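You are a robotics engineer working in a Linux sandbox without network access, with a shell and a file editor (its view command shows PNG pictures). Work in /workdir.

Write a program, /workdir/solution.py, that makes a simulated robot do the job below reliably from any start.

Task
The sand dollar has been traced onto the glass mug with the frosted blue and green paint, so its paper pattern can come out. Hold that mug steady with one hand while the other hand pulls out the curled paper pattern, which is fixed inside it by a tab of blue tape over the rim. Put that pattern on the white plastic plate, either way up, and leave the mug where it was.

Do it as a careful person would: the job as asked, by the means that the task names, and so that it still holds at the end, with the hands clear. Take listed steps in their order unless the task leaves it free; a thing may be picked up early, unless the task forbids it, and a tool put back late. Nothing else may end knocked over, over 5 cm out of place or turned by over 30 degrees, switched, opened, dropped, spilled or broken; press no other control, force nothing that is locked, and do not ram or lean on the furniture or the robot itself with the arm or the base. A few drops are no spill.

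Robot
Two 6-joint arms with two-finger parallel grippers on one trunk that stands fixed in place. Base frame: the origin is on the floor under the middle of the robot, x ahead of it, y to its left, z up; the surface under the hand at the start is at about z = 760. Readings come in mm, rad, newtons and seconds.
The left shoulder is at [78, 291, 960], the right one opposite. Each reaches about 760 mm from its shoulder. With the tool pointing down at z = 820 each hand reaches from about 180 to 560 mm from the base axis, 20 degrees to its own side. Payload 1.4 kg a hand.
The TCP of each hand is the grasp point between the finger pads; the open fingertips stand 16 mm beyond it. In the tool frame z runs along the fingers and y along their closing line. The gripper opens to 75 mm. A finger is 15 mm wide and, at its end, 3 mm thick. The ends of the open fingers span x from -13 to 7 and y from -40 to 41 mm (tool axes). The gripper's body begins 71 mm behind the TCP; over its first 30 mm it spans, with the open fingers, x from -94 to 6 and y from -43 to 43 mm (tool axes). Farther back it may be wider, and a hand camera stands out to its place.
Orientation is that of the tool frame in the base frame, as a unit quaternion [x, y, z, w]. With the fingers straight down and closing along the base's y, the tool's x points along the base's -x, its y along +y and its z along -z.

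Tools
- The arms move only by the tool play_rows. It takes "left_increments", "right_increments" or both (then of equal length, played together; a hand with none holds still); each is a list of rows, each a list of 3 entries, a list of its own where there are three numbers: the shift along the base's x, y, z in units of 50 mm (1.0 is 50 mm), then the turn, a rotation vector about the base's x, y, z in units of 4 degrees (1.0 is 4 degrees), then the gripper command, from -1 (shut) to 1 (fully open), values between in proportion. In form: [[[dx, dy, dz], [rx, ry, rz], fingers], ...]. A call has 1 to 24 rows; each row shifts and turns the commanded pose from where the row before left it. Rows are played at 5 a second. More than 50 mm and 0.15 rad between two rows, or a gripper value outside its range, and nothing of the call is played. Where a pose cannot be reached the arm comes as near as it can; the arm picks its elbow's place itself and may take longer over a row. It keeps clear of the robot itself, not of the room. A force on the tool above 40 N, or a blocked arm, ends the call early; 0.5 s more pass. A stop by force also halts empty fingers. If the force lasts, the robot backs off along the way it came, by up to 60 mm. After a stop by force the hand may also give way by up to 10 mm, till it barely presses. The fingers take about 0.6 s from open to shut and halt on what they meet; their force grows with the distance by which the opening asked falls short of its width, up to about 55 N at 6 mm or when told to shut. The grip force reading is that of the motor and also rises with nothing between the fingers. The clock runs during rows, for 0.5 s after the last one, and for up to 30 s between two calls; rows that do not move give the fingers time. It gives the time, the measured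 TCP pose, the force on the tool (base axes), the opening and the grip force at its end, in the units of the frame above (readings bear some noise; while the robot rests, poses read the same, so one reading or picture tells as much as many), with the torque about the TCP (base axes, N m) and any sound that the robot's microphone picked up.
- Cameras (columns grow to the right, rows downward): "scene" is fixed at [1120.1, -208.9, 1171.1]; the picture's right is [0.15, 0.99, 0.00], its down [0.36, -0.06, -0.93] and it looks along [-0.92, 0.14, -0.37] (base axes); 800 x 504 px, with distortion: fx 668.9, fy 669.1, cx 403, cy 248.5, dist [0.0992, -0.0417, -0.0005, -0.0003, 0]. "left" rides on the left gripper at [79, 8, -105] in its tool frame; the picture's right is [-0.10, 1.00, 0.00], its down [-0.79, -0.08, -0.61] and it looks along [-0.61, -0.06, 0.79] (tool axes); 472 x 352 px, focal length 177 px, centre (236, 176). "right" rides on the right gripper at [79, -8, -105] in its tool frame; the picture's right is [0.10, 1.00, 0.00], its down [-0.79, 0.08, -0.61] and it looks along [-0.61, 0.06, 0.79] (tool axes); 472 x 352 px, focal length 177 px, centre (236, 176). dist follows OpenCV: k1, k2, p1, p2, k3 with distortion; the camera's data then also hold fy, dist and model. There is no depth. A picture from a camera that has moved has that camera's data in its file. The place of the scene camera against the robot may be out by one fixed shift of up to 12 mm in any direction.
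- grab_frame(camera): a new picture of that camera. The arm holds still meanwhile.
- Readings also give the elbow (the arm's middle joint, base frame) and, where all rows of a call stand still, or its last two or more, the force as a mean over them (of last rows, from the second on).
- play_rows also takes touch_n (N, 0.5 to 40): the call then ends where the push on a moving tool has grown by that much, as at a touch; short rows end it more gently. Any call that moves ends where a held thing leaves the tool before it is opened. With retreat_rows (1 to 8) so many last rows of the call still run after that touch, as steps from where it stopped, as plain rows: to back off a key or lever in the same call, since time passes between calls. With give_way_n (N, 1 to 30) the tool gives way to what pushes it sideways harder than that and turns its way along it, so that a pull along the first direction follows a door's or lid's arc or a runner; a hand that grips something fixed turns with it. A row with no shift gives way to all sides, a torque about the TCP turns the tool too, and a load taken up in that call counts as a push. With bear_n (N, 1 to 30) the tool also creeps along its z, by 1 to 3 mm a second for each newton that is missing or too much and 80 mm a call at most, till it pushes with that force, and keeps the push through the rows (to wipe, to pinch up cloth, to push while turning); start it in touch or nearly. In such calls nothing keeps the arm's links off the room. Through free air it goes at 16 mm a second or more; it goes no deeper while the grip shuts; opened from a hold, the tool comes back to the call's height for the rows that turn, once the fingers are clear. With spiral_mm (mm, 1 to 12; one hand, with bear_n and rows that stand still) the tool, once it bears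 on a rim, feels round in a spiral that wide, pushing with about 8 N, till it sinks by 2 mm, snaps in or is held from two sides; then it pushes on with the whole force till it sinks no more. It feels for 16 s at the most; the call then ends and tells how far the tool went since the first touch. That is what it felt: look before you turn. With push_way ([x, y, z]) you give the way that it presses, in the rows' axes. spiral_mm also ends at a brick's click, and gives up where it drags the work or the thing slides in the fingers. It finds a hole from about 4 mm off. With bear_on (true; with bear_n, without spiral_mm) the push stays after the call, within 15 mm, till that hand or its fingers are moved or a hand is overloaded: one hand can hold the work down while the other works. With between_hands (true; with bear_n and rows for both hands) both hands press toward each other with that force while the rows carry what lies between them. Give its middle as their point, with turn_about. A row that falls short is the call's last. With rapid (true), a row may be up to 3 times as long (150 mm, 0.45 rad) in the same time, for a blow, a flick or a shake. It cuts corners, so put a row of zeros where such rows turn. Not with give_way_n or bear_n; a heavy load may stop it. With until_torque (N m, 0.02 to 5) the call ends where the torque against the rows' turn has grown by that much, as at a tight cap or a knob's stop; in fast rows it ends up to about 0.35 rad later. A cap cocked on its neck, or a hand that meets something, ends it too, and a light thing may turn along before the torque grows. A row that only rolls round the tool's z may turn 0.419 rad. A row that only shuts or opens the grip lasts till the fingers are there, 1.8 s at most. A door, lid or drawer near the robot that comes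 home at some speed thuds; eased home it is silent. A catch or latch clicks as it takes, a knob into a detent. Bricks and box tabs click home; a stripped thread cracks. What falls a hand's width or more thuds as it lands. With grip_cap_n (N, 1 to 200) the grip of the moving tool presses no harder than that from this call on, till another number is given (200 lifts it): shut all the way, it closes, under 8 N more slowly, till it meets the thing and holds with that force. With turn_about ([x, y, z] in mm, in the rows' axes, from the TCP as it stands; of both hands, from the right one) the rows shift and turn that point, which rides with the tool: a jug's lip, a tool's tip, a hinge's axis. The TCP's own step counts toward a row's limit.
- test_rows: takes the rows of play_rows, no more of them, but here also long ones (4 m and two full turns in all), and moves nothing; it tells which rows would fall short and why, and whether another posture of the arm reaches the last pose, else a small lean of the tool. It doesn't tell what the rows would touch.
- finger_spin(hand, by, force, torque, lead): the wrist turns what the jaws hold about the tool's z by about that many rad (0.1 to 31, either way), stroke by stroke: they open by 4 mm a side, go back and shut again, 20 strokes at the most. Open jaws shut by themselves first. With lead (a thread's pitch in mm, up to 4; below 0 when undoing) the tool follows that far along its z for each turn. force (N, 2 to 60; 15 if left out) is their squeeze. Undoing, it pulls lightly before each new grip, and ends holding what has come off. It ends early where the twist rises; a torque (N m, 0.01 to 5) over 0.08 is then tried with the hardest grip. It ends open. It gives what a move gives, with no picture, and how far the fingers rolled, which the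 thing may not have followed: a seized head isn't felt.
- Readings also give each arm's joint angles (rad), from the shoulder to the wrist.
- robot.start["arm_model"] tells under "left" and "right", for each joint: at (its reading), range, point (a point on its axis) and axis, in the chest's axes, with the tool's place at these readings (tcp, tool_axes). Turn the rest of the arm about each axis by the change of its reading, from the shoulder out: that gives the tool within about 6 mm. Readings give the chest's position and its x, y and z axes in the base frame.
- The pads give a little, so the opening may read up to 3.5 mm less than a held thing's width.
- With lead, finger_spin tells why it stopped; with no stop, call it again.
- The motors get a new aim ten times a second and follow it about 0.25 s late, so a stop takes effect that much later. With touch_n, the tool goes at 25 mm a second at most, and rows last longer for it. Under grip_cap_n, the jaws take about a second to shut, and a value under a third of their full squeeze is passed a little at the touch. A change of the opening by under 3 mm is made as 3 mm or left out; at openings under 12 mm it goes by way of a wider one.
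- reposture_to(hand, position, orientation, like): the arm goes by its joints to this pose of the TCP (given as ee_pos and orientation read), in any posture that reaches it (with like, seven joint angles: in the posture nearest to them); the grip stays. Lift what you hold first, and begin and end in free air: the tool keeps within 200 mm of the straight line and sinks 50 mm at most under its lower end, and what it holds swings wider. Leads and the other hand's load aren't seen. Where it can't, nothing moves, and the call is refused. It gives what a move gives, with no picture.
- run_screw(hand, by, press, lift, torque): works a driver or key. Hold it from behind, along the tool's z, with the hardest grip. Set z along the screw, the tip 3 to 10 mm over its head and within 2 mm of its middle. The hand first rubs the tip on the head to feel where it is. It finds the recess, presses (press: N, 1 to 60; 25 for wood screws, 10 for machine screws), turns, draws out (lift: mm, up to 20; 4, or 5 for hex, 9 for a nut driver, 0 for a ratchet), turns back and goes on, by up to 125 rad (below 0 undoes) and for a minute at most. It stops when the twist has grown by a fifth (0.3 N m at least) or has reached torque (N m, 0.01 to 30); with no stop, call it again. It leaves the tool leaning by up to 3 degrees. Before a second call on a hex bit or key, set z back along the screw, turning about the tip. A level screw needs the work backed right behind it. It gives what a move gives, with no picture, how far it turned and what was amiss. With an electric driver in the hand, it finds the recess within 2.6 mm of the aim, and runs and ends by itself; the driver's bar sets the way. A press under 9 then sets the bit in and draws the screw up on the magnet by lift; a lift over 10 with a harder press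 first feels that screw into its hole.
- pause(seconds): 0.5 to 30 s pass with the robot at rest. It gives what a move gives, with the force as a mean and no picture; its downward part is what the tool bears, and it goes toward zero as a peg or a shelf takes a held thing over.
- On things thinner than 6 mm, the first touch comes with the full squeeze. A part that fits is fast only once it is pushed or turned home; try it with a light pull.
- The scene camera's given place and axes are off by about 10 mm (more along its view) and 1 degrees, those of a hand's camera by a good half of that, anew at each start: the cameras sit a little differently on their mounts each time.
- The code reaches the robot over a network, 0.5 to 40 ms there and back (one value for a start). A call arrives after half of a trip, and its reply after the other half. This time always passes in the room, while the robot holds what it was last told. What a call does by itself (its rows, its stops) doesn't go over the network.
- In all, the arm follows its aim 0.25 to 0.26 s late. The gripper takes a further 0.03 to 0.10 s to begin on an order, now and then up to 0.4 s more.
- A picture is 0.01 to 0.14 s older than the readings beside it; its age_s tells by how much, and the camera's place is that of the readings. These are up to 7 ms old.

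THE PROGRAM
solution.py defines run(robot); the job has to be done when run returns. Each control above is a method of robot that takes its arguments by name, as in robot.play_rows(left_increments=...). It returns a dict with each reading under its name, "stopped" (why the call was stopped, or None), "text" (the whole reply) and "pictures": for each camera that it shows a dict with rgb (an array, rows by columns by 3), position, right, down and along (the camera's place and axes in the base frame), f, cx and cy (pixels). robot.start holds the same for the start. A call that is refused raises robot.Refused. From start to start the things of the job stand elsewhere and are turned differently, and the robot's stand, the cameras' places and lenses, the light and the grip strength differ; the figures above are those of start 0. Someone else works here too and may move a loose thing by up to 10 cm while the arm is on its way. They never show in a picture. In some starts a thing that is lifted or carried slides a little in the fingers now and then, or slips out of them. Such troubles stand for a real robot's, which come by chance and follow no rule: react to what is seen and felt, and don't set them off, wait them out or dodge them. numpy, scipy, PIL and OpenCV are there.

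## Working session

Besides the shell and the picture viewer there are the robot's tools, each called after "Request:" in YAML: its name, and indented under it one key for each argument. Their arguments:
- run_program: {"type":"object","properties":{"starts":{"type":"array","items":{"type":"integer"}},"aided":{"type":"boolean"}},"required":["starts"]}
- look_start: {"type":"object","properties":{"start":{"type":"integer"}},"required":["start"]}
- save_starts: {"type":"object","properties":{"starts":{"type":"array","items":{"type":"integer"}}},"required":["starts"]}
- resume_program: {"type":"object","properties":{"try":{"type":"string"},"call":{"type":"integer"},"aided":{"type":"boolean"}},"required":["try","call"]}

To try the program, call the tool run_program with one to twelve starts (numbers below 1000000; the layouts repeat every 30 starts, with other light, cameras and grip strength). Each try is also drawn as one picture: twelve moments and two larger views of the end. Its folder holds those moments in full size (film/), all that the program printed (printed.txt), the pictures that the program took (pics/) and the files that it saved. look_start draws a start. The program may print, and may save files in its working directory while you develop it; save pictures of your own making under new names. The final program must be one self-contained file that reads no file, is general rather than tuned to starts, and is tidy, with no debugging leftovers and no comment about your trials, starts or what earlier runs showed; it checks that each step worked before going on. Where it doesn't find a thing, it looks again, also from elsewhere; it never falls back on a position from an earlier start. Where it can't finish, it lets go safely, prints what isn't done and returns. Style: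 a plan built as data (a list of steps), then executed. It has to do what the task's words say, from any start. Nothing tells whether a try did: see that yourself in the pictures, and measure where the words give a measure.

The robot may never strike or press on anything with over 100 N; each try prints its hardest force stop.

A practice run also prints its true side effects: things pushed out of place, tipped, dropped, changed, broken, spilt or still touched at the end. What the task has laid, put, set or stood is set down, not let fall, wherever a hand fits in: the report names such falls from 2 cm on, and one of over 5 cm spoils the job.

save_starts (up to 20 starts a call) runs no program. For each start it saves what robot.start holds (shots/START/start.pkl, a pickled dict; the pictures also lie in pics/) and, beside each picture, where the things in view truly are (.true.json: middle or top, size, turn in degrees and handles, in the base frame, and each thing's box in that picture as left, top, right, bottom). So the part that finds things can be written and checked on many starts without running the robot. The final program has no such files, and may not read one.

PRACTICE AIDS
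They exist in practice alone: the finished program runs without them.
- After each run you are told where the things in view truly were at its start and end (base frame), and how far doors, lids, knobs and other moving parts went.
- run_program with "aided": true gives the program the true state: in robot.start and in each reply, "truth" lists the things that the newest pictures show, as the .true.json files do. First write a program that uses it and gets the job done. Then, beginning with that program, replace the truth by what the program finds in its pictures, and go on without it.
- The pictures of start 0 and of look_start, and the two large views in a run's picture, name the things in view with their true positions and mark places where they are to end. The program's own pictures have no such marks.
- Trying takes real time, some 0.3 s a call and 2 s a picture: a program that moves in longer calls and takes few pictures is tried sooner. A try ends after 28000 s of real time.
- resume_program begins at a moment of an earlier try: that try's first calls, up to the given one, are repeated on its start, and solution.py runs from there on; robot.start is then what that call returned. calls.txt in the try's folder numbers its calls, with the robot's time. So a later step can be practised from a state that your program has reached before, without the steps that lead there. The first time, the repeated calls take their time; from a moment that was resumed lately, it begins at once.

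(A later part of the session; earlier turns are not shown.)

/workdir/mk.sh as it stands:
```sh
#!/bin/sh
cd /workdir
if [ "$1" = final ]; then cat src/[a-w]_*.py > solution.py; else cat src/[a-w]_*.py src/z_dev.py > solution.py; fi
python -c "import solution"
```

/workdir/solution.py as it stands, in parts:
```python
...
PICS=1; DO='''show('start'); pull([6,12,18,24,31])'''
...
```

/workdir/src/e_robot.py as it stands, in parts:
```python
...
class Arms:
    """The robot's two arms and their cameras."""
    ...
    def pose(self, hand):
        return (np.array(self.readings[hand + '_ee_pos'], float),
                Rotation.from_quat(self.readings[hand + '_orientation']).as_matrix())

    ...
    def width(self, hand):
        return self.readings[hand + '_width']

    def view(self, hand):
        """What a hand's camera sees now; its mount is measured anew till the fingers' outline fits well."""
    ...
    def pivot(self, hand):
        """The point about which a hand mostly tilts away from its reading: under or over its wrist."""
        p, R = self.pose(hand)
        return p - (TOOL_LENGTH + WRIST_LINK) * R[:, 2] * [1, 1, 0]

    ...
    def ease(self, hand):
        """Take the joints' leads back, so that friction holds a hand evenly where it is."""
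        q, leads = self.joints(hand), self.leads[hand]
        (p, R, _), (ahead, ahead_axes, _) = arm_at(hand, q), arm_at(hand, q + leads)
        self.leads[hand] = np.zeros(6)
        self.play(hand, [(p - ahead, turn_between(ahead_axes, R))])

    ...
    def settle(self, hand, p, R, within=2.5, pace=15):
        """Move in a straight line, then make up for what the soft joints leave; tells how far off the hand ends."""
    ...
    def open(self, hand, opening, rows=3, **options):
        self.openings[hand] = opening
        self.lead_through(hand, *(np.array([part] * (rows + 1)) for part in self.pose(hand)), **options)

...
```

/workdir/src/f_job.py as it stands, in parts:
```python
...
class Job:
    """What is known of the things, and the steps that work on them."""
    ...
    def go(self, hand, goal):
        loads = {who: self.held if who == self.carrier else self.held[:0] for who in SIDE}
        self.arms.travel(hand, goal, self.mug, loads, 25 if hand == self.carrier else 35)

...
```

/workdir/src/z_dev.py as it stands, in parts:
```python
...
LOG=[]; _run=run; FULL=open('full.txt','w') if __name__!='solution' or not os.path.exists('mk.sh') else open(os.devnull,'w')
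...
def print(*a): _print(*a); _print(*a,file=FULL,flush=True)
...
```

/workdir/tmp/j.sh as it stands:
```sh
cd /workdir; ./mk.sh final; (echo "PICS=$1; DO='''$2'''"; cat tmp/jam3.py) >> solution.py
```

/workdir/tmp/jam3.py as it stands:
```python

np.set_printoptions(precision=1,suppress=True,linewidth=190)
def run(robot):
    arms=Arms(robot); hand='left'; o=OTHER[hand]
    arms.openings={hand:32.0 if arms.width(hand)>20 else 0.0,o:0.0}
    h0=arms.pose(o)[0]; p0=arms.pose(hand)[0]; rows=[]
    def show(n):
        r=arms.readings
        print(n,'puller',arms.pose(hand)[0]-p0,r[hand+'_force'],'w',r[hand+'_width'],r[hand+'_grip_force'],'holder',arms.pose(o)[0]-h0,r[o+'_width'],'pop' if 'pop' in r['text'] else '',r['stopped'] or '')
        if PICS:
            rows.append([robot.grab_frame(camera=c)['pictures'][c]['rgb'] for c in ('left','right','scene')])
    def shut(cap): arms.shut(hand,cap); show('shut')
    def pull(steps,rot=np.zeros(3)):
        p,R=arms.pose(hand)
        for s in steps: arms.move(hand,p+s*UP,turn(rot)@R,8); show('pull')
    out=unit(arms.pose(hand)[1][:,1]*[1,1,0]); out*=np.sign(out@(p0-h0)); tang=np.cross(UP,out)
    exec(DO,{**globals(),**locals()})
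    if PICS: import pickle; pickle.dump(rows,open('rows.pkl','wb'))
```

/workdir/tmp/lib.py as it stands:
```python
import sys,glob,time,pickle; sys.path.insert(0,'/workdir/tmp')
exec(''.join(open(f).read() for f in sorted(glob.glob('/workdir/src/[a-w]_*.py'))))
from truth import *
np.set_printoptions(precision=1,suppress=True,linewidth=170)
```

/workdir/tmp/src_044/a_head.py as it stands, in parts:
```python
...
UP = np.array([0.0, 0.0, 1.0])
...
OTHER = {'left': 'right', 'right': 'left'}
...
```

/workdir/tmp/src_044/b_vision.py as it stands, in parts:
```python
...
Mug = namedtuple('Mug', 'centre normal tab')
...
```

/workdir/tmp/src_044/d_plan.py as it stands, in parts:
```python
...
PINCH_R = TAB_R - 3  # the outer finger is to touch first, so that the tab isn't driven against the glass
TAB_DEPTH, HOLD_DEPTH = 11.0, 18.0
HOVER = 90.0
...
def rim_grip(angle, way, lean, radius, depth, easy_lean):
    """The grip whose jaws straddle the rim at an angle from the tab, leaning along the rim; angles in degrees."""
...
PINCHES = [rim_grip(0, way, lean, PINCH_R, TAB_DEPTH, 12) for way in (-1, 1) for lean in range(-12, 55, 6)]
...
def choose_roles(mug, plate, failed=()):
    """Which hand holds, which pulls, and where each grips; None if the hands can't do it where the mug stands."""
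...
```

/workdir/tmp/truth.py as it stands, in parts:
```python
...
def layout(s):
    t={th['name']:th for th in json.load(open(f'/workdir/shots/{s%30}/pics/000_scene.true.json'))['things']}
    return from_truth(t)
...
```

View /workdir/z.png

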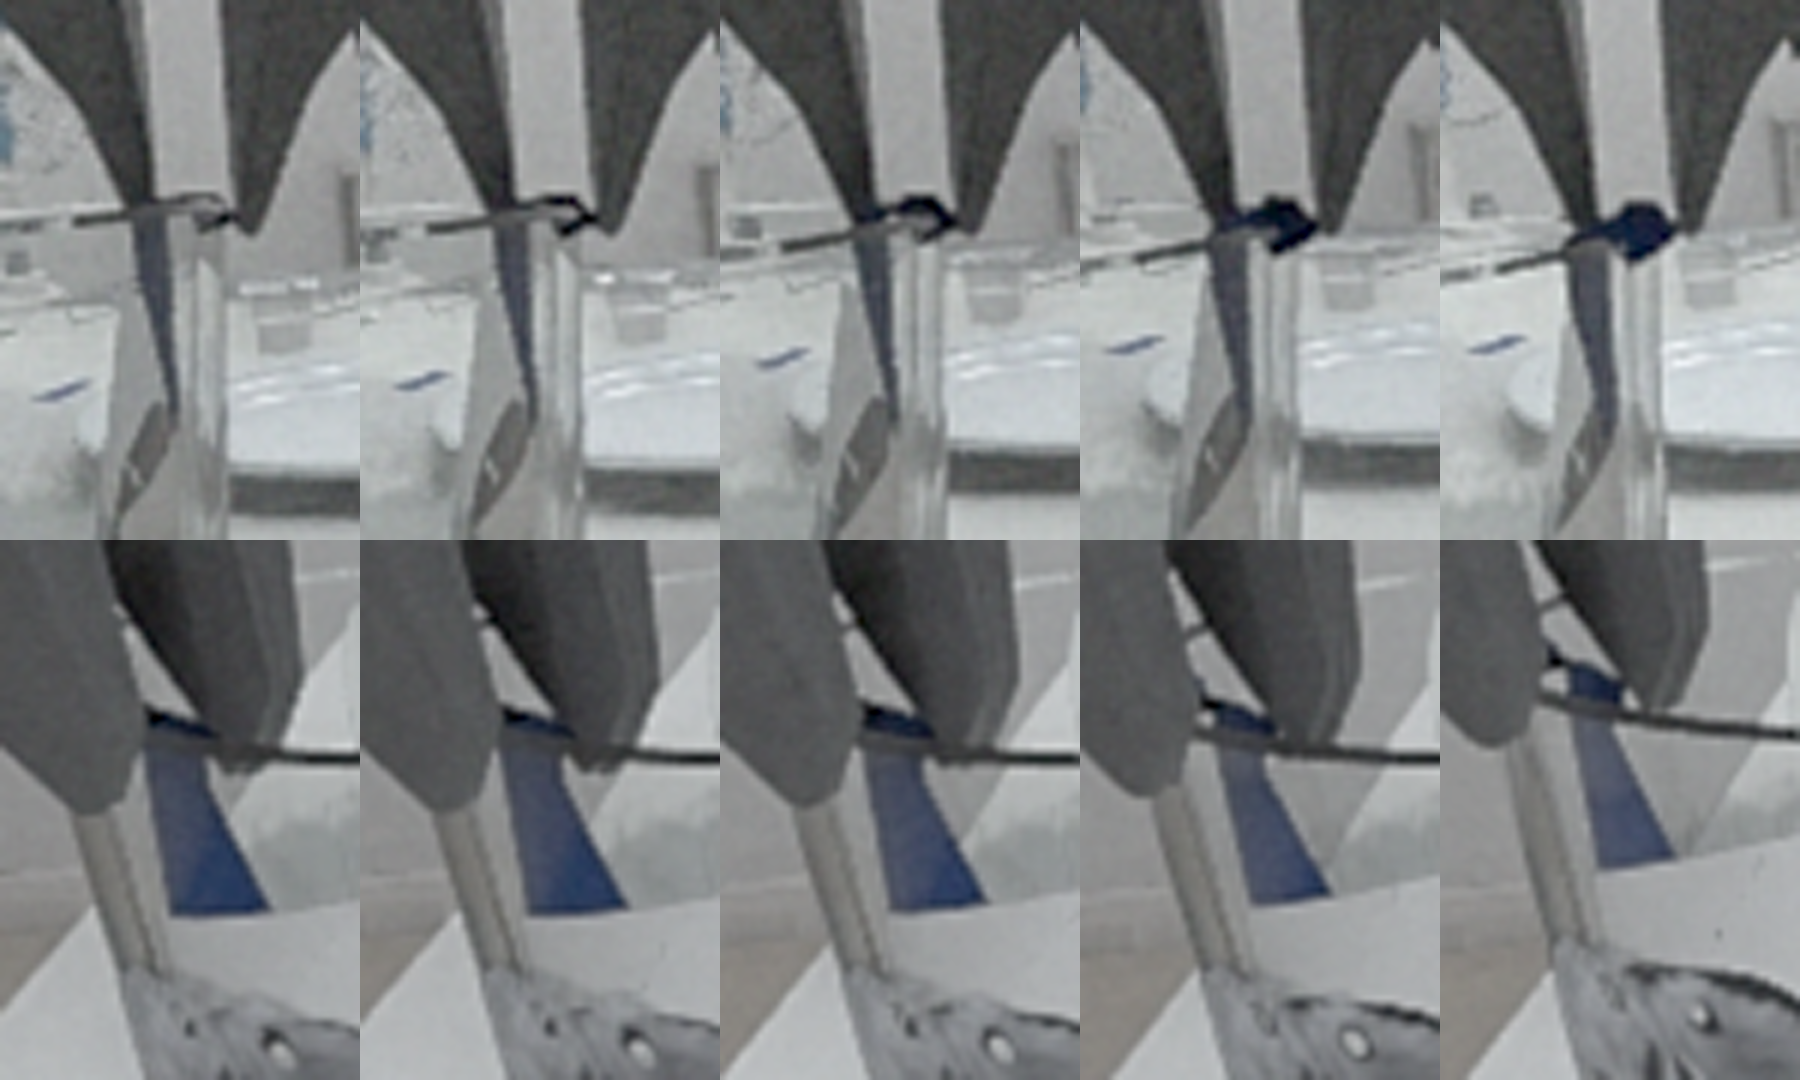

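```bash
cd /workdir; python - <<'E'
s=open('tmp/jam3.py').read()
s=s.replace("    exec(DO,{**globals(),**locals()})\n","""    def go(d):
        p,R=arms.pose(hand); arms.settle(hand,p+d,R,1.5); arms.ease(hand); show('go')
    try: exec(DO,{**globals(),**locals()})
    except Trouble as t: print(t)
""")
open('tmp/jam3.py','w').write(s)
E
sh tmp/j.sh 0 "go(-7*UP); shut(7.5); pull([9,18,31,45])"
```

```text
(no output)
```

Request:
resume_program:
  try: "045_start7033"
  call: 33

```text
start 7033: the program ran to its end; ended at 68 s after 10 calls; force stops 0; side effects: mug is still touched; pattern is still touched; picture: runs/047_start7033/film.png
truly, at the start (base frame, mm): painted glass mug middle [451.0, 105.0, 807.0], turned -64.0 degrees; taped pattern middle [431.0, 56.0, 822.0], turned -64.0 degrees; plastic plate middle [545.0, -208.0, 769.0], turned -93.0 degrees; blank glass mug middle [713.0, 681.0, 807.0], turned 70.0 degrees
truly, at the end (base frame, mm): painted glass mug middle [452.0, 106.0, 807.0], turned -64.0 degrees; taped pattern middle [431.0, 56.0, 867.0], turned -61.0 degrees; plastic plate middle [545.0, -208.0, 769.0], turned -93.0 degrees; upturned paint cap middle [845.0, 121.0, 768.0], turned -70.0 degrees; soft-grip round brush middle [849.0, 2.0, 764.0], turned 22.0 degrees; soft-grip flat brush middle [850.0, 15.0, 765.0], turned 18.0 degrees; paper towel middle [862.0, -17.0, 761.0], its own corners [[731.0, 11.0, 761.0], [787.0, -128.0, 761.0], [993.0, -45.0, 761.0], [938.0, 93.0, 761.0]], 100% lying open; masking tape roll middle [791.0, 309.0, 772.0], turned -65.0 degrees; blue-stained cup middle [863.0, -127.0, 820.0], turned -90.0 degrees; primer cap middle [858.0, 271.0, 841.0], turned -6.0 degrees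; primer bottle middle [858.0, 271.0, 803.0], turned -6.0 degrees
go puller [ 0.1 -0.6 -7.6] [-1.1, 1.0, 0.3] w 32.5 0.1 holder [0. 0. 0.] 4.5  
shut puller [ 0.1 -0.2 -7.4] [-1.2, 1.3, 0.0] w 11.5 5.4 holder [0.2 0.1 0.1] 4.5 pop 
pull puller [ 1.7  0.4 -0.3] [0.8, 0.4, -0.8] w 10.5 21.2 holder [0.2 0.1 0.2] 4.5  
pull puller [ 2.9  2.2 12. ] [1.3, -1.0, -2.7] w 10.0 18.4 holder [0.1 0.1 0.2] 4.5  
pull puller [ 1.1  1.1 22.6] [1.5, 0.9, -2.4] w 9.8 17.3 holder [0.1 0.1 0.2] 4.5  
pull puller [ 2.  -0.6 38.8] [0.5, 1.3, -2.7] w 9.8 17.4 holder [0.1 0.1 0.2] 4.5
```

```bash
cd /workdir; cat > tmp/jm.sh <<'E'
# usage: jm.sh hand pics variant...
cd /workdir; ./mk.sh final; rm -rf /tmp/claims; mkdir -m 777 /tmp/claims
python - "$@" >> solution.py <<'P'
import sys
print("HAND=%r; PICS=%s; DOS=%r"%(sys.argv[1],sys.argv[2],sys.argv[3:]))
print('''
def claim():
    import os
    for i,d in enumerate(DOS):
        try: os.mkdir('/tmp/claims/%d'%i); print('VARIANT',d); return d
        except FileExistsError: pass
''')
print(open('tmp/jam3.py').read().replace("hand='left'","hand=HAND; DO=claim()"))
P
E
sh tmp/jm.sh left 0 "go(-2*UP); shut(7.5); pull([9,18,31])" "go(-4*UP); shut(7.5); pull([9,18,31])" "go(-12*UP); shut(7.5); pull([9,18,31])" "go(-16*UP); shut(7.5); pull([9,18,31])"
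```

```text
(no output)
```

Request:
resume_program:
  try: "045_start7033"
  call: 33

```text
start 7033: the program ran to its end; ended at 68 s after 9 calls; force stops 0; side effects: mug is still touched; pattern is still touched; picture: runs/048_start7033/film.png
truly, at the start (base frame, mm): painted glass mug middle [451.0, 105.0, 807.0], turned -64.0 degrees; taped pattern middle [431.0, 56.0, 822.0], turned -64.0 degrees; plastic plate middle [545.0, -208.0, 769.0], turned -93.0 degrees; blank glass mug middle [713.0, 681.0, 807.0], turned 70.0 degrees
truly, at the end (base frame, mm): painted glass mug middle [437.0, 114.0, 813.0], turned -63.0 degrees; taped pattern middle [417.0, 64.0, 831.0], turned -70.0 degrees; plastic plate middle [545.0, -208.0, 769.0], turned -93.0 degrees; upturned paint cap middle [845.0, 121.0, 768.0], turned -70.0 degrees; soft-grip round brush middle [849.0, 2.0, 764.0], turned 22.0 degrees; soft-grip flat brush middle [850.0, 15.0, 765.0], turned 18.0 degrees; paper towel middle [862.0, -17.0, 761.0], its own corners [[731.0, 11.0, 761.0], [787.0, -128.0, 761.0], [993.0, -45.0, 761.0], [938.0, 93.0, 761.0]], 100% lying open; masking tape roll middle [791.0, 309.0, 772.0], turned -65.0 degrees; primer cap middle [858.0, 271.0, 841.0], turned -6.0 degrees; blue-stained cup middle [863.0, -127.0, 820.0], turned -90.0 degrees; primer bottle middle [858.0, 271.0, 803.0], turned -6.0 degrees
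VARIANT go(-2*UP); shut(7.5); pull([9,18,31])
go puller [ 1.4 -0.3 -0.1] [-0.4, 0.1, -2.6] w 32.5 0.0 holder [0. 0. 0.] 4.5  
shut puller [2.8 0.4 0.5] [-0.9, 1.0, 1.7] w 9.8 7.6 holder [0.3 0.3 0.4] 4.5 pop 
pull puller [1.6 0.4 2.6] [-0.2, -0.3, -5.5] w 9.8 7.3 holder [-1.1  0.6  0.2] 4.5  
pull puller [-3.7  5.6  4.7] [2.3, -2.7, -7.1] w 9.8 7.3 holder [-6.9  3.7 -0.4] 4.5  
pull puller [-7.9  7.1 11.8] [-0.9, 1.3, -8.3] w 10.0 8.6 holder [-8.8  5.7  0.2] 5.0
```

Request:
resume_program:
  try: "045_start7033"
  call: 33

```text
start 7033: the program ran to its end; ended at 67 s after 9 calls; force stops 0; side effects: mug is still touched; pattern is still touched; picture: runs/049_start7033/film.png
truly, at the start (base frame, mm): painted glass mug middle [451.0, 105.0, 807.0], turned -64.0 degrees; taped pattern middle [431.0, 56.0, 822.0], turned -64.0 degrees; plastic plate middle [545.0, -208.0, 769.0], turned -93.0 degrees; blank glass mug middle [713.0, 681.0, 807.0], turned 70.0 degrees
truly, at the end (base frame, mm): painted glass mug middle [452.0, 106.0, 807.0], turned -64.0 degrees; taped pattern middle [430.0, 58.0, 848.0], turned -67.0 degrees; plastic plate middle [545.0, -208.0, 769.0], turned -93.0 degrees; upturned paint cap middle [845.0, 121.0, 768.0], turned -70.0 degrees; soft-grip round brush middle [849.0, 2.0, 764.0], turned 22.0 degrees; soft-grip flat brush middle [850.0, 15.0, 765.0], turned 18.0 degrees; paper towel middle [862.0, -17.0, 761.0], its own corners [[731.0, 11.0, 761.0], [787.0, -128.0, 761.0], [993.0, -45.0, 761.0], [938.0, 93.0, 761.0]], 100% lying open; masking tape roll middle [791.0, 309.0, 772.0], turned -65.0 degrees; blue-stained cup middle [863.0, -127.0, 820.0], turned -90.0 degrees; primer cap middle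 [858.0, 271.0, 841.0], turned -6.0 degrees; primer bottle middle [858.0, 271.0, 803.0], turned -6.0 degrees
VARIANT go(-4*UP); shut(7.5); pull([9,18,31])
go puller [ 0.8  0.2 -3.1] [-0.8, -0.1, -0.5] w 32.5 0.1 holder [0. 0. 0.] 4.5  
shut puller [ 0.9 -0.3 -2.8] [-1.1, 0.5, 0.4] w 9.5 18.6 holder [0.1 0.  0.1] 4.5 pop 
pull puller [0.8 0.  3.8] [0.2, -1.0, -4.0] w 9.5 18.2 holder [0.1 0.  0.1] 4.5  
pull puller [ 0.3 -1.3 15.1] [-0.1, 0.9, -4.0] w 9.5 18.0 holder [0.1 0.  0.1] 4.5  
pull puller [ 1.   0.5 27.5] [-1.1, -0.3, -0.7] w 9.5 18.5 holder [0.1 0.  0.2] 4.5
```

Request:
resume_program:
  try: "045_start7033"
  call: 33

```text
start 7033: the program ran to its end; ended at 67 s after 9 calls; force stops 0; side effects: mug is still touched; pattern is still touched; picture: runs/050_start7033/film.png
truly, at the start (base frame, mm): painted glass mug middle [451.0, 105.0, 807.0], turned -64.0 degrees; taped pattern middle [431.0, 56.0, 822.0], turned -64.0 degrees; plastic plate middle [545.0, -208.0, 769.0], turned -93.0 degrees; blank glass mug middle [713.0, 681.0, 807.0], turned 70.0 degrees
truly, at the end (base frame, mm): painted glass mug middle [452.0, 106.0, 807.0], turned -64.0 degrees; taped pattern middle [431.0, 58.0, 851.0], turned -62.0 degrees; plastic plate middle [545.0, -208.0, 769.0], turned -93.0 degrees; upturned paint cap middle [845.0, 121.0, 768.0], turned -70.0 degrees; soft-grip round brush middle [849.0, 2.0, 764.0], turned 22.0 degrees; soft-grip flat brush middle [850.0, 15.0, 765.0], turned 18.0 degrees; paper towel middle [862.0, -17.0, 761.0], its own corners [[731.0, 11.0, 761.0], [787.0, -128.0, 761.0], [993.0, -45.0, 761.0], [938.0, 93.0, 761.0]], 100% lying open; masking tape roll middle [791.0, 309.0, 772.0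], turned -65.0 degrees; blue-stained cup middle [863.0, -127.0, 820.0], turned -90.0 degrees; primer cap middle [858.0, 271.0, 841.0], turned -6.0 degrees; primer bottle middle [858.0, 271.0, 803.0], turned -6.0 degrees
VARIANT go(-12*UP); shut(7.5); pull([9,18,31])
go puller [  0.2   0.8 -12.2] [-1.4, 0.3, 0.2] w 32.5 0.0 holder [0. 0. 0.] 4.5  
shut puller [  1.    2.1 -12. ] [-2.4, 0.5, -0.3] w 11.0 6.4 holder [0.1 0.  0.1] 4.5  
pull puller [ 1.1  1.6 -4.8] [1.0, -0.3, -4.0] w 11.0 6.5 holder [0.1 0.  0.1] 4.5 pop 
pull puller [1.7 3.1 6.1] [0.2, -0.8, -1.3] w 10.8 5.0 holder [0.1 0.1 0.1] 4.5  
pull puller [ 0.6  2.4 18.1] [1.7, -0.5, -2.4] w 10.5 4.5 holder [0.1 0.1 0.1] 4.5
```

Request:
resume_program:
  try: "045_start7033"
  call: 33

```text
start 7033: the program ran to its end; ended at 67 s after 8 calls; force stops 0; side effects: mug is still touched; pattern is still touched; picture: runs/051_start7033/film.png
truly, at the start (base frame, mm): painted glass mug middle [451.0, 105.0, 807.0], turned -64.0 degrees; taped pattern middle [431.0, 56.0, 822.0], turned -64.0 degrees; plastic plate middle [545.0, -208.0, 769.0], turned -93.0 degrees; blank glass mug middle [713.0, 681.0, 807.0], turned 70.0 degrees
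truly, at the end (base frame, mm): painted glass mug middle [451.0, 106.0, 807.0], turned -64.0 degrees; taped pattern middle [432.0, 56.0, 853.0], turned -64.0 degrees; plastic plate middle [545.0, -208.0, 769.0], turned -93.0 degrees; upturned paint cap middle [845.0, 121.0, 768.0], turned -70.0 degrees; soft-grip round brush middle [849.0, 2.0, 764.0], turned 22.0 degrees; soft-grip flat brush middle [850.0, 15.0, 765.0], turned 18.0 degrees; paper towel middle [862.0, -17.0, 761.0], its own corners [[731.0, 11.0, 761.0], [787.0, -128.0, 761.0], [993.0, -45.0, 761.0], [938.0, 93.0, 761.0]], 100% lying open; masking tape roll middle [791.0, 309.0, 772.0], turned -65.0 degrees; blue-stained cup middle [863.0, -127.0, 820.0], turned -90.0 degrees; primer cap middle [858.0, 271.0, 841.0], turned -6.0 degrees; primer bottle middle [858.0, 271.0, 803.0], turned -6.0 degrees
VARIANT go(-16*UP); shut(7.5); pull([9,18,31])
go puller [  1.    0.1 -16.2] [-0.6, 1.3, -1.0] w 32.5 0.2 holder [0. 0. 0.] 4.5  
shut puller [  2.4   0.4 -15.2] [-0.5, 0.5, -0.7] w 10.8 5.7 holder [0.2 0.  0.1] 4.5  
pull puller [ 1.5  0.9 -8.7] [-1.0, 0.0, -3.5] w 10.8 6.1 holder [-0.6  0.2 -0.3] 4.5 pop 
pull puller [ 2.  -0.1  2. ] [0.0, 0.3, -2.4] w 10.8 5.9 holder [-0.6  0.2 -0.3] 4.5  
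pull puller [ 3.3  1.  17.2] [0.2, -1.2, -3.4] w 10.8 6.2 holder [-0.5  0.2 -0.3] 4.5
```

```bash
cd /workdir; grep -n "pull the pattern" -A14 runs/032_start7/full.txt | head -40 | cut -c1-200; grep -n "pull the pattern" -A16 runs/031_start4123/full.txt | head -30 | cut -c1-200; grep roles runs/032_start7/full.txt runs/031_start4123/full.txt; cat runs/032_start7/calls.txt | sed -n 18,40p
```

```text
22:t28 pull the pattern out
23-           t30 joints left 2 at [419.4 312.3 950.6] miss [ 0.3 -0.3  0.7]
24-       rim #10 [ 5.7  7.6 -1.9] [-1.3 -1.7] sup 0.72 h 181 -10
25-           t34 move left [432.3 313.7 922. ] miss [ 1.3 -0.9 -0.5] [-0.1  0.1 -0.1] q [  1  36 161  98 -10  63] [3.5, 0.2, 2.0]
26-       rim #11 [0.3 2.1 0.4] [-1.1 -1.7] sup 0.68 h 151 0
27-           t37 move left [433.9 316.4 890.3] miss [-0.4  1.4 -1.1] [-0.1  0.2 -0.4] q [  2  40 170  87 -10  66] [3.2, -0.5, 2.3]
28-       rim #12 [-0.5  1.  -0.2] [-1.3 -1.3] sup 0.60 h 120 0
29-           t41 move left [433.9 318.4 859.9] miss [ 0.1 -0.1 -0.3] [-0.   0.3  0.1] q [  2  43 177  76 -11  65] [1.3, -0.5, 2.6]
30-    t44 left [430.8 316.4 857.2] [-1.5, -0.1, 1.6] 10.9 ['heard: pop']
31-    t44 shut left 10.9 22.1 [430.8 316.4 857.2]
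32-           t45 move left [430.3 315.9 877.2] miss [ -4.3  -0.  -10.9] [ 0.3  1.7 -0.5] q [  2  43 174  83 -12  67] [-1.9, 0.7, -5.4]
33-           t47 move left [427.4 312.1 902. ] miss [  0.8   8.7 -10.1] [ 2.6  1.1 -0.3] q [  2  40 168  91  -8  67] [4.3, 2.4, -9.4]
34-           t49 move left [425.6 309.9 929. ] miss [ 4.5 12.  -8. ] [ 2.9 -0.1  0.2] q [  2  36 162  99  -7  66] [1.8, 4.6, -12.1]
35-           t50 move left [424.9 309.3 957. ] miss [ 8.5 10.6 -8.8] [ 2.3 -0.9  1. ] q [  2  35 152 108  -8  65] [-1.7, 4.0, -14.8]
36-           t52 joints left 2 at [435.7 322.  969.3] miss [ 2.5  2.1 -7.9]
26:t32 pull the pattern out
27-           t36 joints left 2 at [387.   83.3 949. ] miss [ 2.2 -0.9  1.7]
28-       rim #12 [ 5.3 -8.8 20.1] [-4.2  3.2] sup 0.60 h 95 None
29-           t39 move left [394.3  67.2 934.1] miss [-1.9  0.7 -3.1] [ 0.3  0.2 -0. ] q [-49  -2 237 -19 -35  25] [1.4, 0.6, 2.3]
30-       rim #13 [-4.6  3.2  0.7] [-3.   2.6] sup 0.47 h 60 None
31-           t43 move left [402.7  54.8 905.6] miss [ 1.4 -1.7  1.1] [-0.2 -0.6 -0.1] q [-52  10 235 -29 -34  24] [-0.7, 2.6, 2.4]
32-       rim #14 [10.1 -1.9 -3.8] [-3.8  2.4] sup 0.49 h 41 None
33-           t46 move left [423.8  38.9 872.2] miss [-0.9  0.1  2.2] [-0.2  0.1 -0.1] q [-53  27 230 -42 -32  24] [-5.0, 2.7, 2.6]
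34-    t49 left [423.2  37.3 872.7] [-4.5, 2.3, 2.9] 10.6 ['heard: pop']
35-    t49 shut left 10.6 22.2 [423.2  37.3 872.7]
36-           t51 move left [421.6  38.4 897.6] miss [ -6.9   7.7 -20. ] [2.3 2.9 0.2] q [-53  23 228 -28 -31  23] [2.6, -1.7, -7.5]
37-           t53 move left [423.7  54.5 919.1] miss [ 4.3 -1.1 10.4] [-0.9 -1.6 -0.2] q [-48  12 224 -22 -36  25] [-1.5, -1.2, -1.6]
38-           t55 move left [417.   75.5 943.9] miss [ 0.8 -1.   4.7] [-0.5 -0.5 -0.1] q [-44   2 225 -10 -40  28] [3.2, -2.4, -0.6]
39-           t56 move left [398.2  92.6 969. ] miss [-0.8 -0.1 -1.5] [0.1 0.3 0. ] q [-41 -11 227   3 -41  30] [2.3, -1.7, -1.4]
40-           t58 joints left 2 at [395.6  94.4 991.4] miss [-0.6  1.4 -1. ]
41-t58 let go of the mug
42-           t61 move right [497.8  45.  928.6] miss [ 4.1 -4.  -5.7] [-1.1 -0.5 -0.1] q [ 59  81  99  78  33 -44] [-0.9, -0.7, -2.9]
runs/032_start7/full.txt:roles left 7.6 (5, 12) (231, 62) 0.0 
runs/031_start4123/full.txt:roles left 10.3 (352, 54) (119, 38) -52.0 
18 27.8 s play_rows
19 30.3 s play_rows
20 30.4 s grab_frame
21 33.6 s play_rows
22 33.7 s grab_frame
23 37.3 s play_rows
24 37.3 s grab_frame
25 40.8 s play_rows
26 43.9 s play_rows
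27 45.2 s play_rows
28 47.0 s play_rows
29 48.7 s play_rows
30 50.5 s play_rows
31 51.8 s play_rows
32 53.1 s play_rows
33 54.6 s play_rows
34 57.4 s play_rows
35 59.7 s play_rows
36 59.8 s grab_frame
37 62.5 s play_rows
38 62.5 s grab_frame
39 66.0 s play_rows
40 66.0 s grab_frame
```

```bash
cd /workdir; sh tmp/jm.sh left 1 "show('s'); shut(25); pull([9,18])" "go(-6*UP); shut(25); pull([9,18,31])" "go(-6*UP+2*out); shut(25); pull([9,18,31])"
```

```text
(no output)
```

Request:
resume_program:
  try: "032_start7"
  call: 25

```text
start 7: the program ran to its end; ended at 47 s after 17 calls; force stops 0; side effects: mug is still touched; pattern is still touched; picture: runs/052_start7/film.png
truly, at the start (base frame, mm): painted glass mug middle [416.0, 249.0, 807.0], turned 151.0 degrees; taped pattern middle [404.0, 301.0, 822.0], turned 151.0 degrees; plastic plate middle [355.0, -153.0, 769.0], turned 24.0 degrees; masking tape roll middle [691.0, 359.0, 772.0], turned -65.0 degrees
truly, at the end (base frame, mm): painted glass mug middle [422.0, 260.0, 811.0], turned 141.0 degrees; taped pattern middle [419.0, 313.0, 827.0], turned 145.0 degrees; plastic plate middle [355.0, -153.0, 769.0], turned 24.0 degrees; masking tape roll middle [691.0, 359.0, 772.0], turned -65.0 degrees; primer cap middle [758.0, 321.0, 841.0], turned -6.0 degrees; upturned paint cap middle [745.0, 171.0, 768.0], turned -70.0 degrees; primer bottle middle [758.0, 321.0, 803.0], turned -6.0 degrees; soft-grip flat brush middle [750.0, 65.0, 765.0], turned 18.0 degrees; soft-grip round brush middle [749.0, 52.0, 764.0], turned 22.0 degrees; paper towel middle [762.0, 33.0, 761.0], its own corners [[631.0, 61.0, 761.0], [687.0, -78.0, 761.0], [893.0, 5.0, 761.0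], [838.0, 143.0, 761.0]], 100% lying open; spare pattern middle [820.0, 317.0, 760.0], its own corners [[781.0, 300.0, 760.0], [819.0, 274.0, 760.0], [859.0, 335.0, 760.0], [821.0, 360.0, 760.0]], 100% lying open; sand dollar pattern middle [825.0, 305.0, 761.0], its own corners [[782.0, 302.0, 761.0], [810.0, 265.0, 761.0], [869.0, 309.0, 761.0], [840.0, 346.0, 761.0]], 100% lying open; nozzle cap middle [860.0, 371.0, 877.0], turned -111.0 degrees
VARIANT show('s'); shut(25); pull([9,18])
s puller [0. 0. 0.] [1.5, -0.2, 2.8] w 32.3 0.1 holder [0. 0. 0.] 5.1  
shut puller [-1.5 -3.  -1.6] [0.9, -0.9, 3.9] w 9.6 24.9 holder [-0.3  1.2  0.4] 5.1 pop 
pull puller [-2.1 -3.3 -0.5] [3.1, -0.6, -2.2] w 9.6 24.6 holder [-0.2  1.2  0.4] 5.1  
pull puller [-2.3 -3.9  8.3] [0.9, -1.6, -6.7] w 9.6 24.7 holder [-0.3  1.9  1. ] 5.1
```

Request:
resume_program:
  try: "032_start7"
  call: 25

```text
start 7: the program ran to its end; ended at 52 s after 26 calls; force stops 0; side effects: mug is still touched; pattern is still touched; picture: runs/053_start7/film.png
truly, at the start (base frame, mm): painted glass mug middle [416.0, 249.0, 807.0], turned 151.0 degrees; taped pattern middle [404.0, 301.0, 822.0], turned 151.0 degrees; plastic plate middle [355.0, -153.0, 769.0], turned 24.0 degrees; masking tape roll middle [691.0, 359.0, 772.0], turned -65.0 degrees
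truly, at the end (base frame, mm): painted glass mug middle [422.0, 256.0, 808.0], turned 142.0 degrees; taped pattern middle [419.0, 309.0, 852.0], turned 139.0 degrees; plastic plate middle [355.0, -153.0, 769.0], turned 24.0 degrees; masking tape roll middle [691.0, 359.0, 772.0], turned -65.0 degrees; primer cap middle [758.0, 321.0, 841.0], turned -6.0 degrees; upturned paint cap middle [745.0, 171.0, 768.0], turned -70.0 degrees; primer bottle middle [758.0, 321.0, 803.0], turned -6.0 degrees; soft-grip flat brush middle [750.0, 65.0, 765.0], turned 18.0 degrees; soft-grip round brush middle [749.0, 52.0, 764.0], turned 22.0 degrees; paper towel middle [762.0, 33.0, 761.0], its own corners [[631.0, 61.0, 761.0], [687.0, -78.0, 761.0], [893.0, 5.0, 761.0], [838.0, 143.0, 761.0]], 100% lying open; spare pattern middle [820.0, 317.0, 760.0], its own corners [[781.0, 300.0, 760.0], [819.0, 274.0, 760.0], [859.0, 335.0, 760.0], [821.0, 360.0, 760.0]], 100% lying open; sand dollar pattern middle [825.0, 305.0, 761.0], its own corners [[782.0, 302.0, 761.0], [810.0, 265.0, 761.0], [869.0, 309.0, 761.0], [840.0, 346.0, 761.0]], 100% lying open; nozzle cap middle [860.0, 371.0, 877.0], turned -111.0 degrees
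VARIANT go(-6*UP); shut(25); pull([9,18,31])
go puller [-0.5  0.8 -6.8] [0.6, -0.9, 1.4] w 32.3 0.0 holder [0.  0.1 0. ] 5.1  
shut puller [-1.3 -3.6 -7.1] [-1.0, -1.4, -0.2] w 9.6 26.5 holder [0.1 0.5 0.2] 5.1 pop 
pull puller [-2.3 -3.6 -3.3] [-1.6, -1.4, -3.0] w 9.6 25.5 holder [0.1 0.5 0.2] 5.1  
pull puller [-2.8 -3.3 11.6] [-1.1, -0.5, -2.4] w 9.6 25.8 holder [-0.1  0.6 -0.1] 5.1  
pull puller [-2.7 -4.2 23.6] [-0.3, -0.4, -2.8] w 9.3 25.1 holder [-0.1  0.6 -0.1] 5.1
```

Request:
resume_program:
  try: "032_start7"
  call: 25

```text
start 7: the program ran to its end; ended at 52 s after 25 calls; force stops 0; side effects: mug is still touched; pattern is still touched; picture: runs/054_start7/film.png
truly, at the start (base frame, mm): painted glass mug middle [416.0, 249.0, 807.0], turned 151.0 degrees; taped pattern middle [404.0, 301.0, 822.0], turned 151.0 degrees; plastic plate middle [355.0, -153.0, 769.0], turned 24.0 degrees; masking tape roll middle [691.0, 359.0, 772.0], turned -65.0 degrees
truly, at the end (base frame, mm): painted glass mug middle [423.0, 257.0, 808.0], turned 141.0 degrees; taped pattern middle [419.0, 310.0, 853.0], turned 141.0 degrees; plastic plate middle [355.0, -153.0, 769.0], turned 24.0 degrees; masking tape roll middle [691.0, 359.0, 772.0], turned -65.0 degrees; primer cap middle [758.0, 321.0, 841.0], turned -6.0 degrees; upturned paint cap middle [745.0, 171.0, 768.0], turned -70.0 degrees; primer bottle middle [758.0, 321.0, 803.0], turned -6.0 degrees; soft-grip flat brush middle [750.0, 65.0, 765.0], turned 18.0 degrees; soft-grip round brush middle [749.0, 52.0, 764.0], turned 22.0 degrees; paper towel middle [762.0, 33.0, 761.0], its own corners [[631.0, 61.0, 761.0], [687.0, -78.0, 761.0], [893.0, 5.0, 761.0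], [838.0, 143.0, 761.0]], 100% lying open; spare pattern middle [820.0, 317.0, 760.0], its own corners [[781.0, 300.0, 760.0], [819.0, 274.0, 760.0], [859.0, 335.0, 760.0], [821.0, 360.0, 760.0]], 100% lying open; sand dollar pattern middle [825.0, 305.0, 761.0], its own corners [[782.0, 302.0, 761.0], [810.0, 265.0, 761.0], [869.0, 309.0, 761.0], [840.0, 346.0, 761.0]], 100% lying open; nozzle cap middle [860.0, 371.0, 877.0], turned -111.0 degrees
VARIANT go(-6*UP+2*out); shut(25); pull([9,18,31])
go puller [ 1.3 -0.1 -8.9] [-3.4, 0.5, -0.3] w 32.3 0.0 holder [0.  0.1 0. ] 5.1  
shut puller [-0.5 -2.8 -8.7] [2.8, -0.3, 0.0] w 9.9 24.3 holder [0.1 0.5 0.3] 5.1  
pull puller [-0.6 -3.3 -3.1] [0.1, -0.2, -2.9] w 9.3 21.0 holder [-0.2  0.8  0. ] 5.1 pop 
pull puller [-1.5 -3.5  9.5] [1.4, -1.1, -2.7] w 9.0 36.6 holder [-0.2  0.9  0. ] 5.1  
pull puller [-1.6 -2.8 22.2] [1.2, -1.8, -1.8] w 9.0 36.1 holder [-0.2  0.9  0. ] 5.1
```

```bash
cd /workdir; sed -i 's/^TAB_DEPTH, HOLD_DEPTH = 11.0, 18.0/TAB_DEPTH, HOLD_DEPTH = 18.0, 18.0/' src/d_plan.py; cat >> src/z_dev.py <<'E'
_rs=Job.rim_seen
def _rs2(s,h,e,t):
    r=_rs(s,h,e,t); s.arms.last=(r,s.at_rim[h]); return r
Job.rim_seen=_rs2
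DEPTHS=[]
_e2=Arms.ease
def _e3(s,h):
    _e2(s,h); v=s.view(h); seen,grip=s.last
    DEPTHS.append((h,len(LOG)-1,tuple(seen),tuple(grip),s.pivot(h),s.pose(h),s.width(OTHER[h]))); pickle.dump(DEPTHS,open('depths.pkl','wb'))
Arms.ease=_e3
E
./mk.sh; ls tmp/*.py | tr '\n' ' '; cat tmp/truth.py | head -30
```

```text
tmp/a.py tmp/b.py tmp/c.py tmp/cal.py tmp/cal2.py tmp/cases.py tmp/cm.py tmp/core.py tmp/crop.py tmp/d.py tmp/det.py tmp/drop1.py tmp/drop2.py tmp/e.py tmp/e1.py tmp/f.py tmp/fr.py tmp/fr2.py tmp/fr3.py tmp/g.py tmp/g2.py tmp/gaps.py tmp/h.py tmp/i.py tmp/j.py tmp/jam.py tmp/jam2.py tmp/jam3.py tmp/k.py tmp/kin.py tmp/l.py tmp/lib.py tmp/lib0.py tmp/lib1.py tmp/looks.py tmp/lv.py tmp/m.py tmp/n.py tmp/o.py tmp/p.py tmp/p1.py tmp/p2.py tmp/p3.py tmp/p4.py tmp/p5.py tmp/p6.py tmp/pk.py tmp/plan.py tmp/plot.py tmp/pulls.py tmp/q.py tmp/r.py tmp/r1.py tmp/r2.py tmp/rt.py tmp/rt2.py tmp/s.py tmp/shuts.py tmp/slack.py tmp/sol_022.py tmp/t.py tmp/t1.py tmp/touch.py tmp/truth.py tmp/u.py tmp/v.py tmp/vis.py tmp/w.py tmp/x.py tmp/y.py tmp/y2.py tmp/zoom.py import json,numpy as np
def layout(s):
    t={th['name']:th for th in json.load(open(f'/workdir/shots/{s%30}/pics/000_scene.true.json'))['things']}
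    return from_truth(t)
def from_truth(t):
    m=t['painted glass mug']; yaw=np.radians(m['yaw'])
    return np.r_[np.array(m['centre'][:2])+20.5*np.array([np.cos(yaw),np.sin(yaw)]),853.],yaw-np.radians(83.5),np.r_[t['plastic plate']['centre'][:2],778.]
```

```bash
cd /workdir/tmp; cat > plan2.py <<'E'
from lib import *
import lib
from multiprocessing import Pool
def d(g): return (round(math.degrees(math.atan2(g.p[1],g.p[0]))%360),round(math.degrees(math.asin(-g.R[2,0]))))
def f(s):
    c,tab,plate=layout(s); out=[]
    for depth in (11,18):
        lib.PINCHES[:]=[rim_grip(0, way, lean, PINCH_R, depth, 12) for way in (-1, 1) for lean in range(-12, 55, 6)]
        r=choose_roles(Mug(c,UP,tab),plate)
        out.append('%-5s %5.1f %-10s %-10s %4.0f'%(r.puller,r.cost,d(r.pinch),d(r.hold),r.pull[-1,1]) if r else '%-38s'%'none')
    return '%2d '%s+' | '.join(out)
print('\n'.join(Pool(4).map(f,range(30))))
E
time python plan2.py
```

```text
 0 right   7.0 (9, 48)    (208, -10)    0 | left    7.7 (6, 24)    (197, 54)     0
 1 right   9.2 (352, 54)  (146, 38)     0 | right   9.6 (355, 42)  (154, 62)     0
 2 right   8.1 (352, 36)  (158, 54)     0 | right   8.2 (354, 36)  (158, 54)     0
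 3 left   14.5 (352, 54)  (122, 54)   -52 | none                                  
 4 right   6.6 (351, 48)  (192, -10)    0 | right   7.1 (356, 48)  (192, -10)    0
 5 left    7.5 (5, 12)    (195, 46)     0 | left    7.9 (6, 24)    (197, 54)     0
 6 right   6.1 (351, 48)  (192, -10)    0 | right   6.6 (356, 48)  (192, -10)    0
 7 left    8.0 (6, 18)    (212, 54)     0 | left    8.3 (6, 18)    (231, 62)     0
 8 right   7.3 (9, 48)    (205, 30)     0 | left    7.7 (354, 24)  (197, 54)     0
 9 left    9.3 (8, 36)    (216, 62)     0 | left    8.6 (6, 30)    (212, 54)     0
10 left   12.4 (355, 12)  (184, 62)     0 | none                                  
11 left    7.5 (6, 24)    (158, 54)     0 | left    7.9 (6, 18)    (154, 62)     0
12 none                                   | none                                  
13 left   10.6 (352, 54)  (119, 38)   -52 | left   11.8 (357, 54)  (135, 46)   -52
14 right   7.4 (356, 0)   (191, 38)     0 | right   7.6 (353, -6)  (206, 38)     0
15 right   7.0 (9, 48)    (220, 30)     0 | right   7.9 (4, 48)    (205, 30)     0
16 left    7.9 (5, 12)    (195, 46)     0 | left    8.5 (6, 18)    (231, 62)     0
17 none                                   | none                                  
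18 right   7.2 (355, 12)  (175, 46)     0 | right   7.6 (354, 18)  (175, 46)     0
19 left    7.3 (6, 24)    (197, 54)     0 | left    7.6 (6, 24)    (197, 54)     0
20 none                                   | none                                  
21 left    7.2 (5, 12)    (195, 46)     0 | left    7.6 (6, 24)    (197, 54)     0
22 right   7.3 (357, -12) (205, 46)     0 | right   7.8 (6, 36)    (205, 30)     0
23 left    8.2 (5, 12)    (195, 46)     0 | left    8.9 (6, 24)    (197, 54)     0
24 left    7.9 (5, 12)    (195, 46)     0 | left    8.4 (6, 24)    (197, 54)     0
25 left   16.3 (352, 54)  (126, 62)   -52 | none                                  
26 left    7.3 (4, -6)    (164, 38)     0 | left    7.7 (6, 18)    (231, 62)     0
27 right   9.2 (8, 54)    (235, 30)     0 | left    9.6 (7, -6)    (171, 62)     0
28 right   6.6 (8, 42)    (205, 30)     0 | right   7.1 (6, 36)    (205, 30)     0
29 left    7.5 (5, 12)    (195, 46)     0 | left    7.7 (6, 24)    (197, 54)     0
real	0m14.310s
user	0m20.108s
sys	0m6.490s
```

```bash
cd /workdir; ls runs/052_start7/pics | grep png | tr '\n' ' '; python - <<'E'
import cv2,glob,numpy as np
L=sorted(glob.glob('runs/052_start7/pics/*left.png'))[-4:]; R=sorted(glob.glob('runs/052_start7/pics/*right.png'))[-4:]
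def up(f,box=None):
    im=cv2.imread(f); 
    im=np.clip((im/255.)**0.7*255,0,255).astype(np.uint8)
    return cv2.resize(im,None,fx=2,fy=2,interpolation=cv2.INTER_CUBIC)
cv2.imwrite('z.png',np.vstack([np.hstack([up(L[0]),up(R[0])]),np.hstack([up(L[1]),up(R[1])])]))
E
```

```text
033_left.png 034_right.png 035_left.png 036_right.png 037_scene.png 039_left.png 040_right.png 041_scene.png 043_left.png 044_right.png 045_scene.png 047_left.png 048_right.png 049_scene.png 
```

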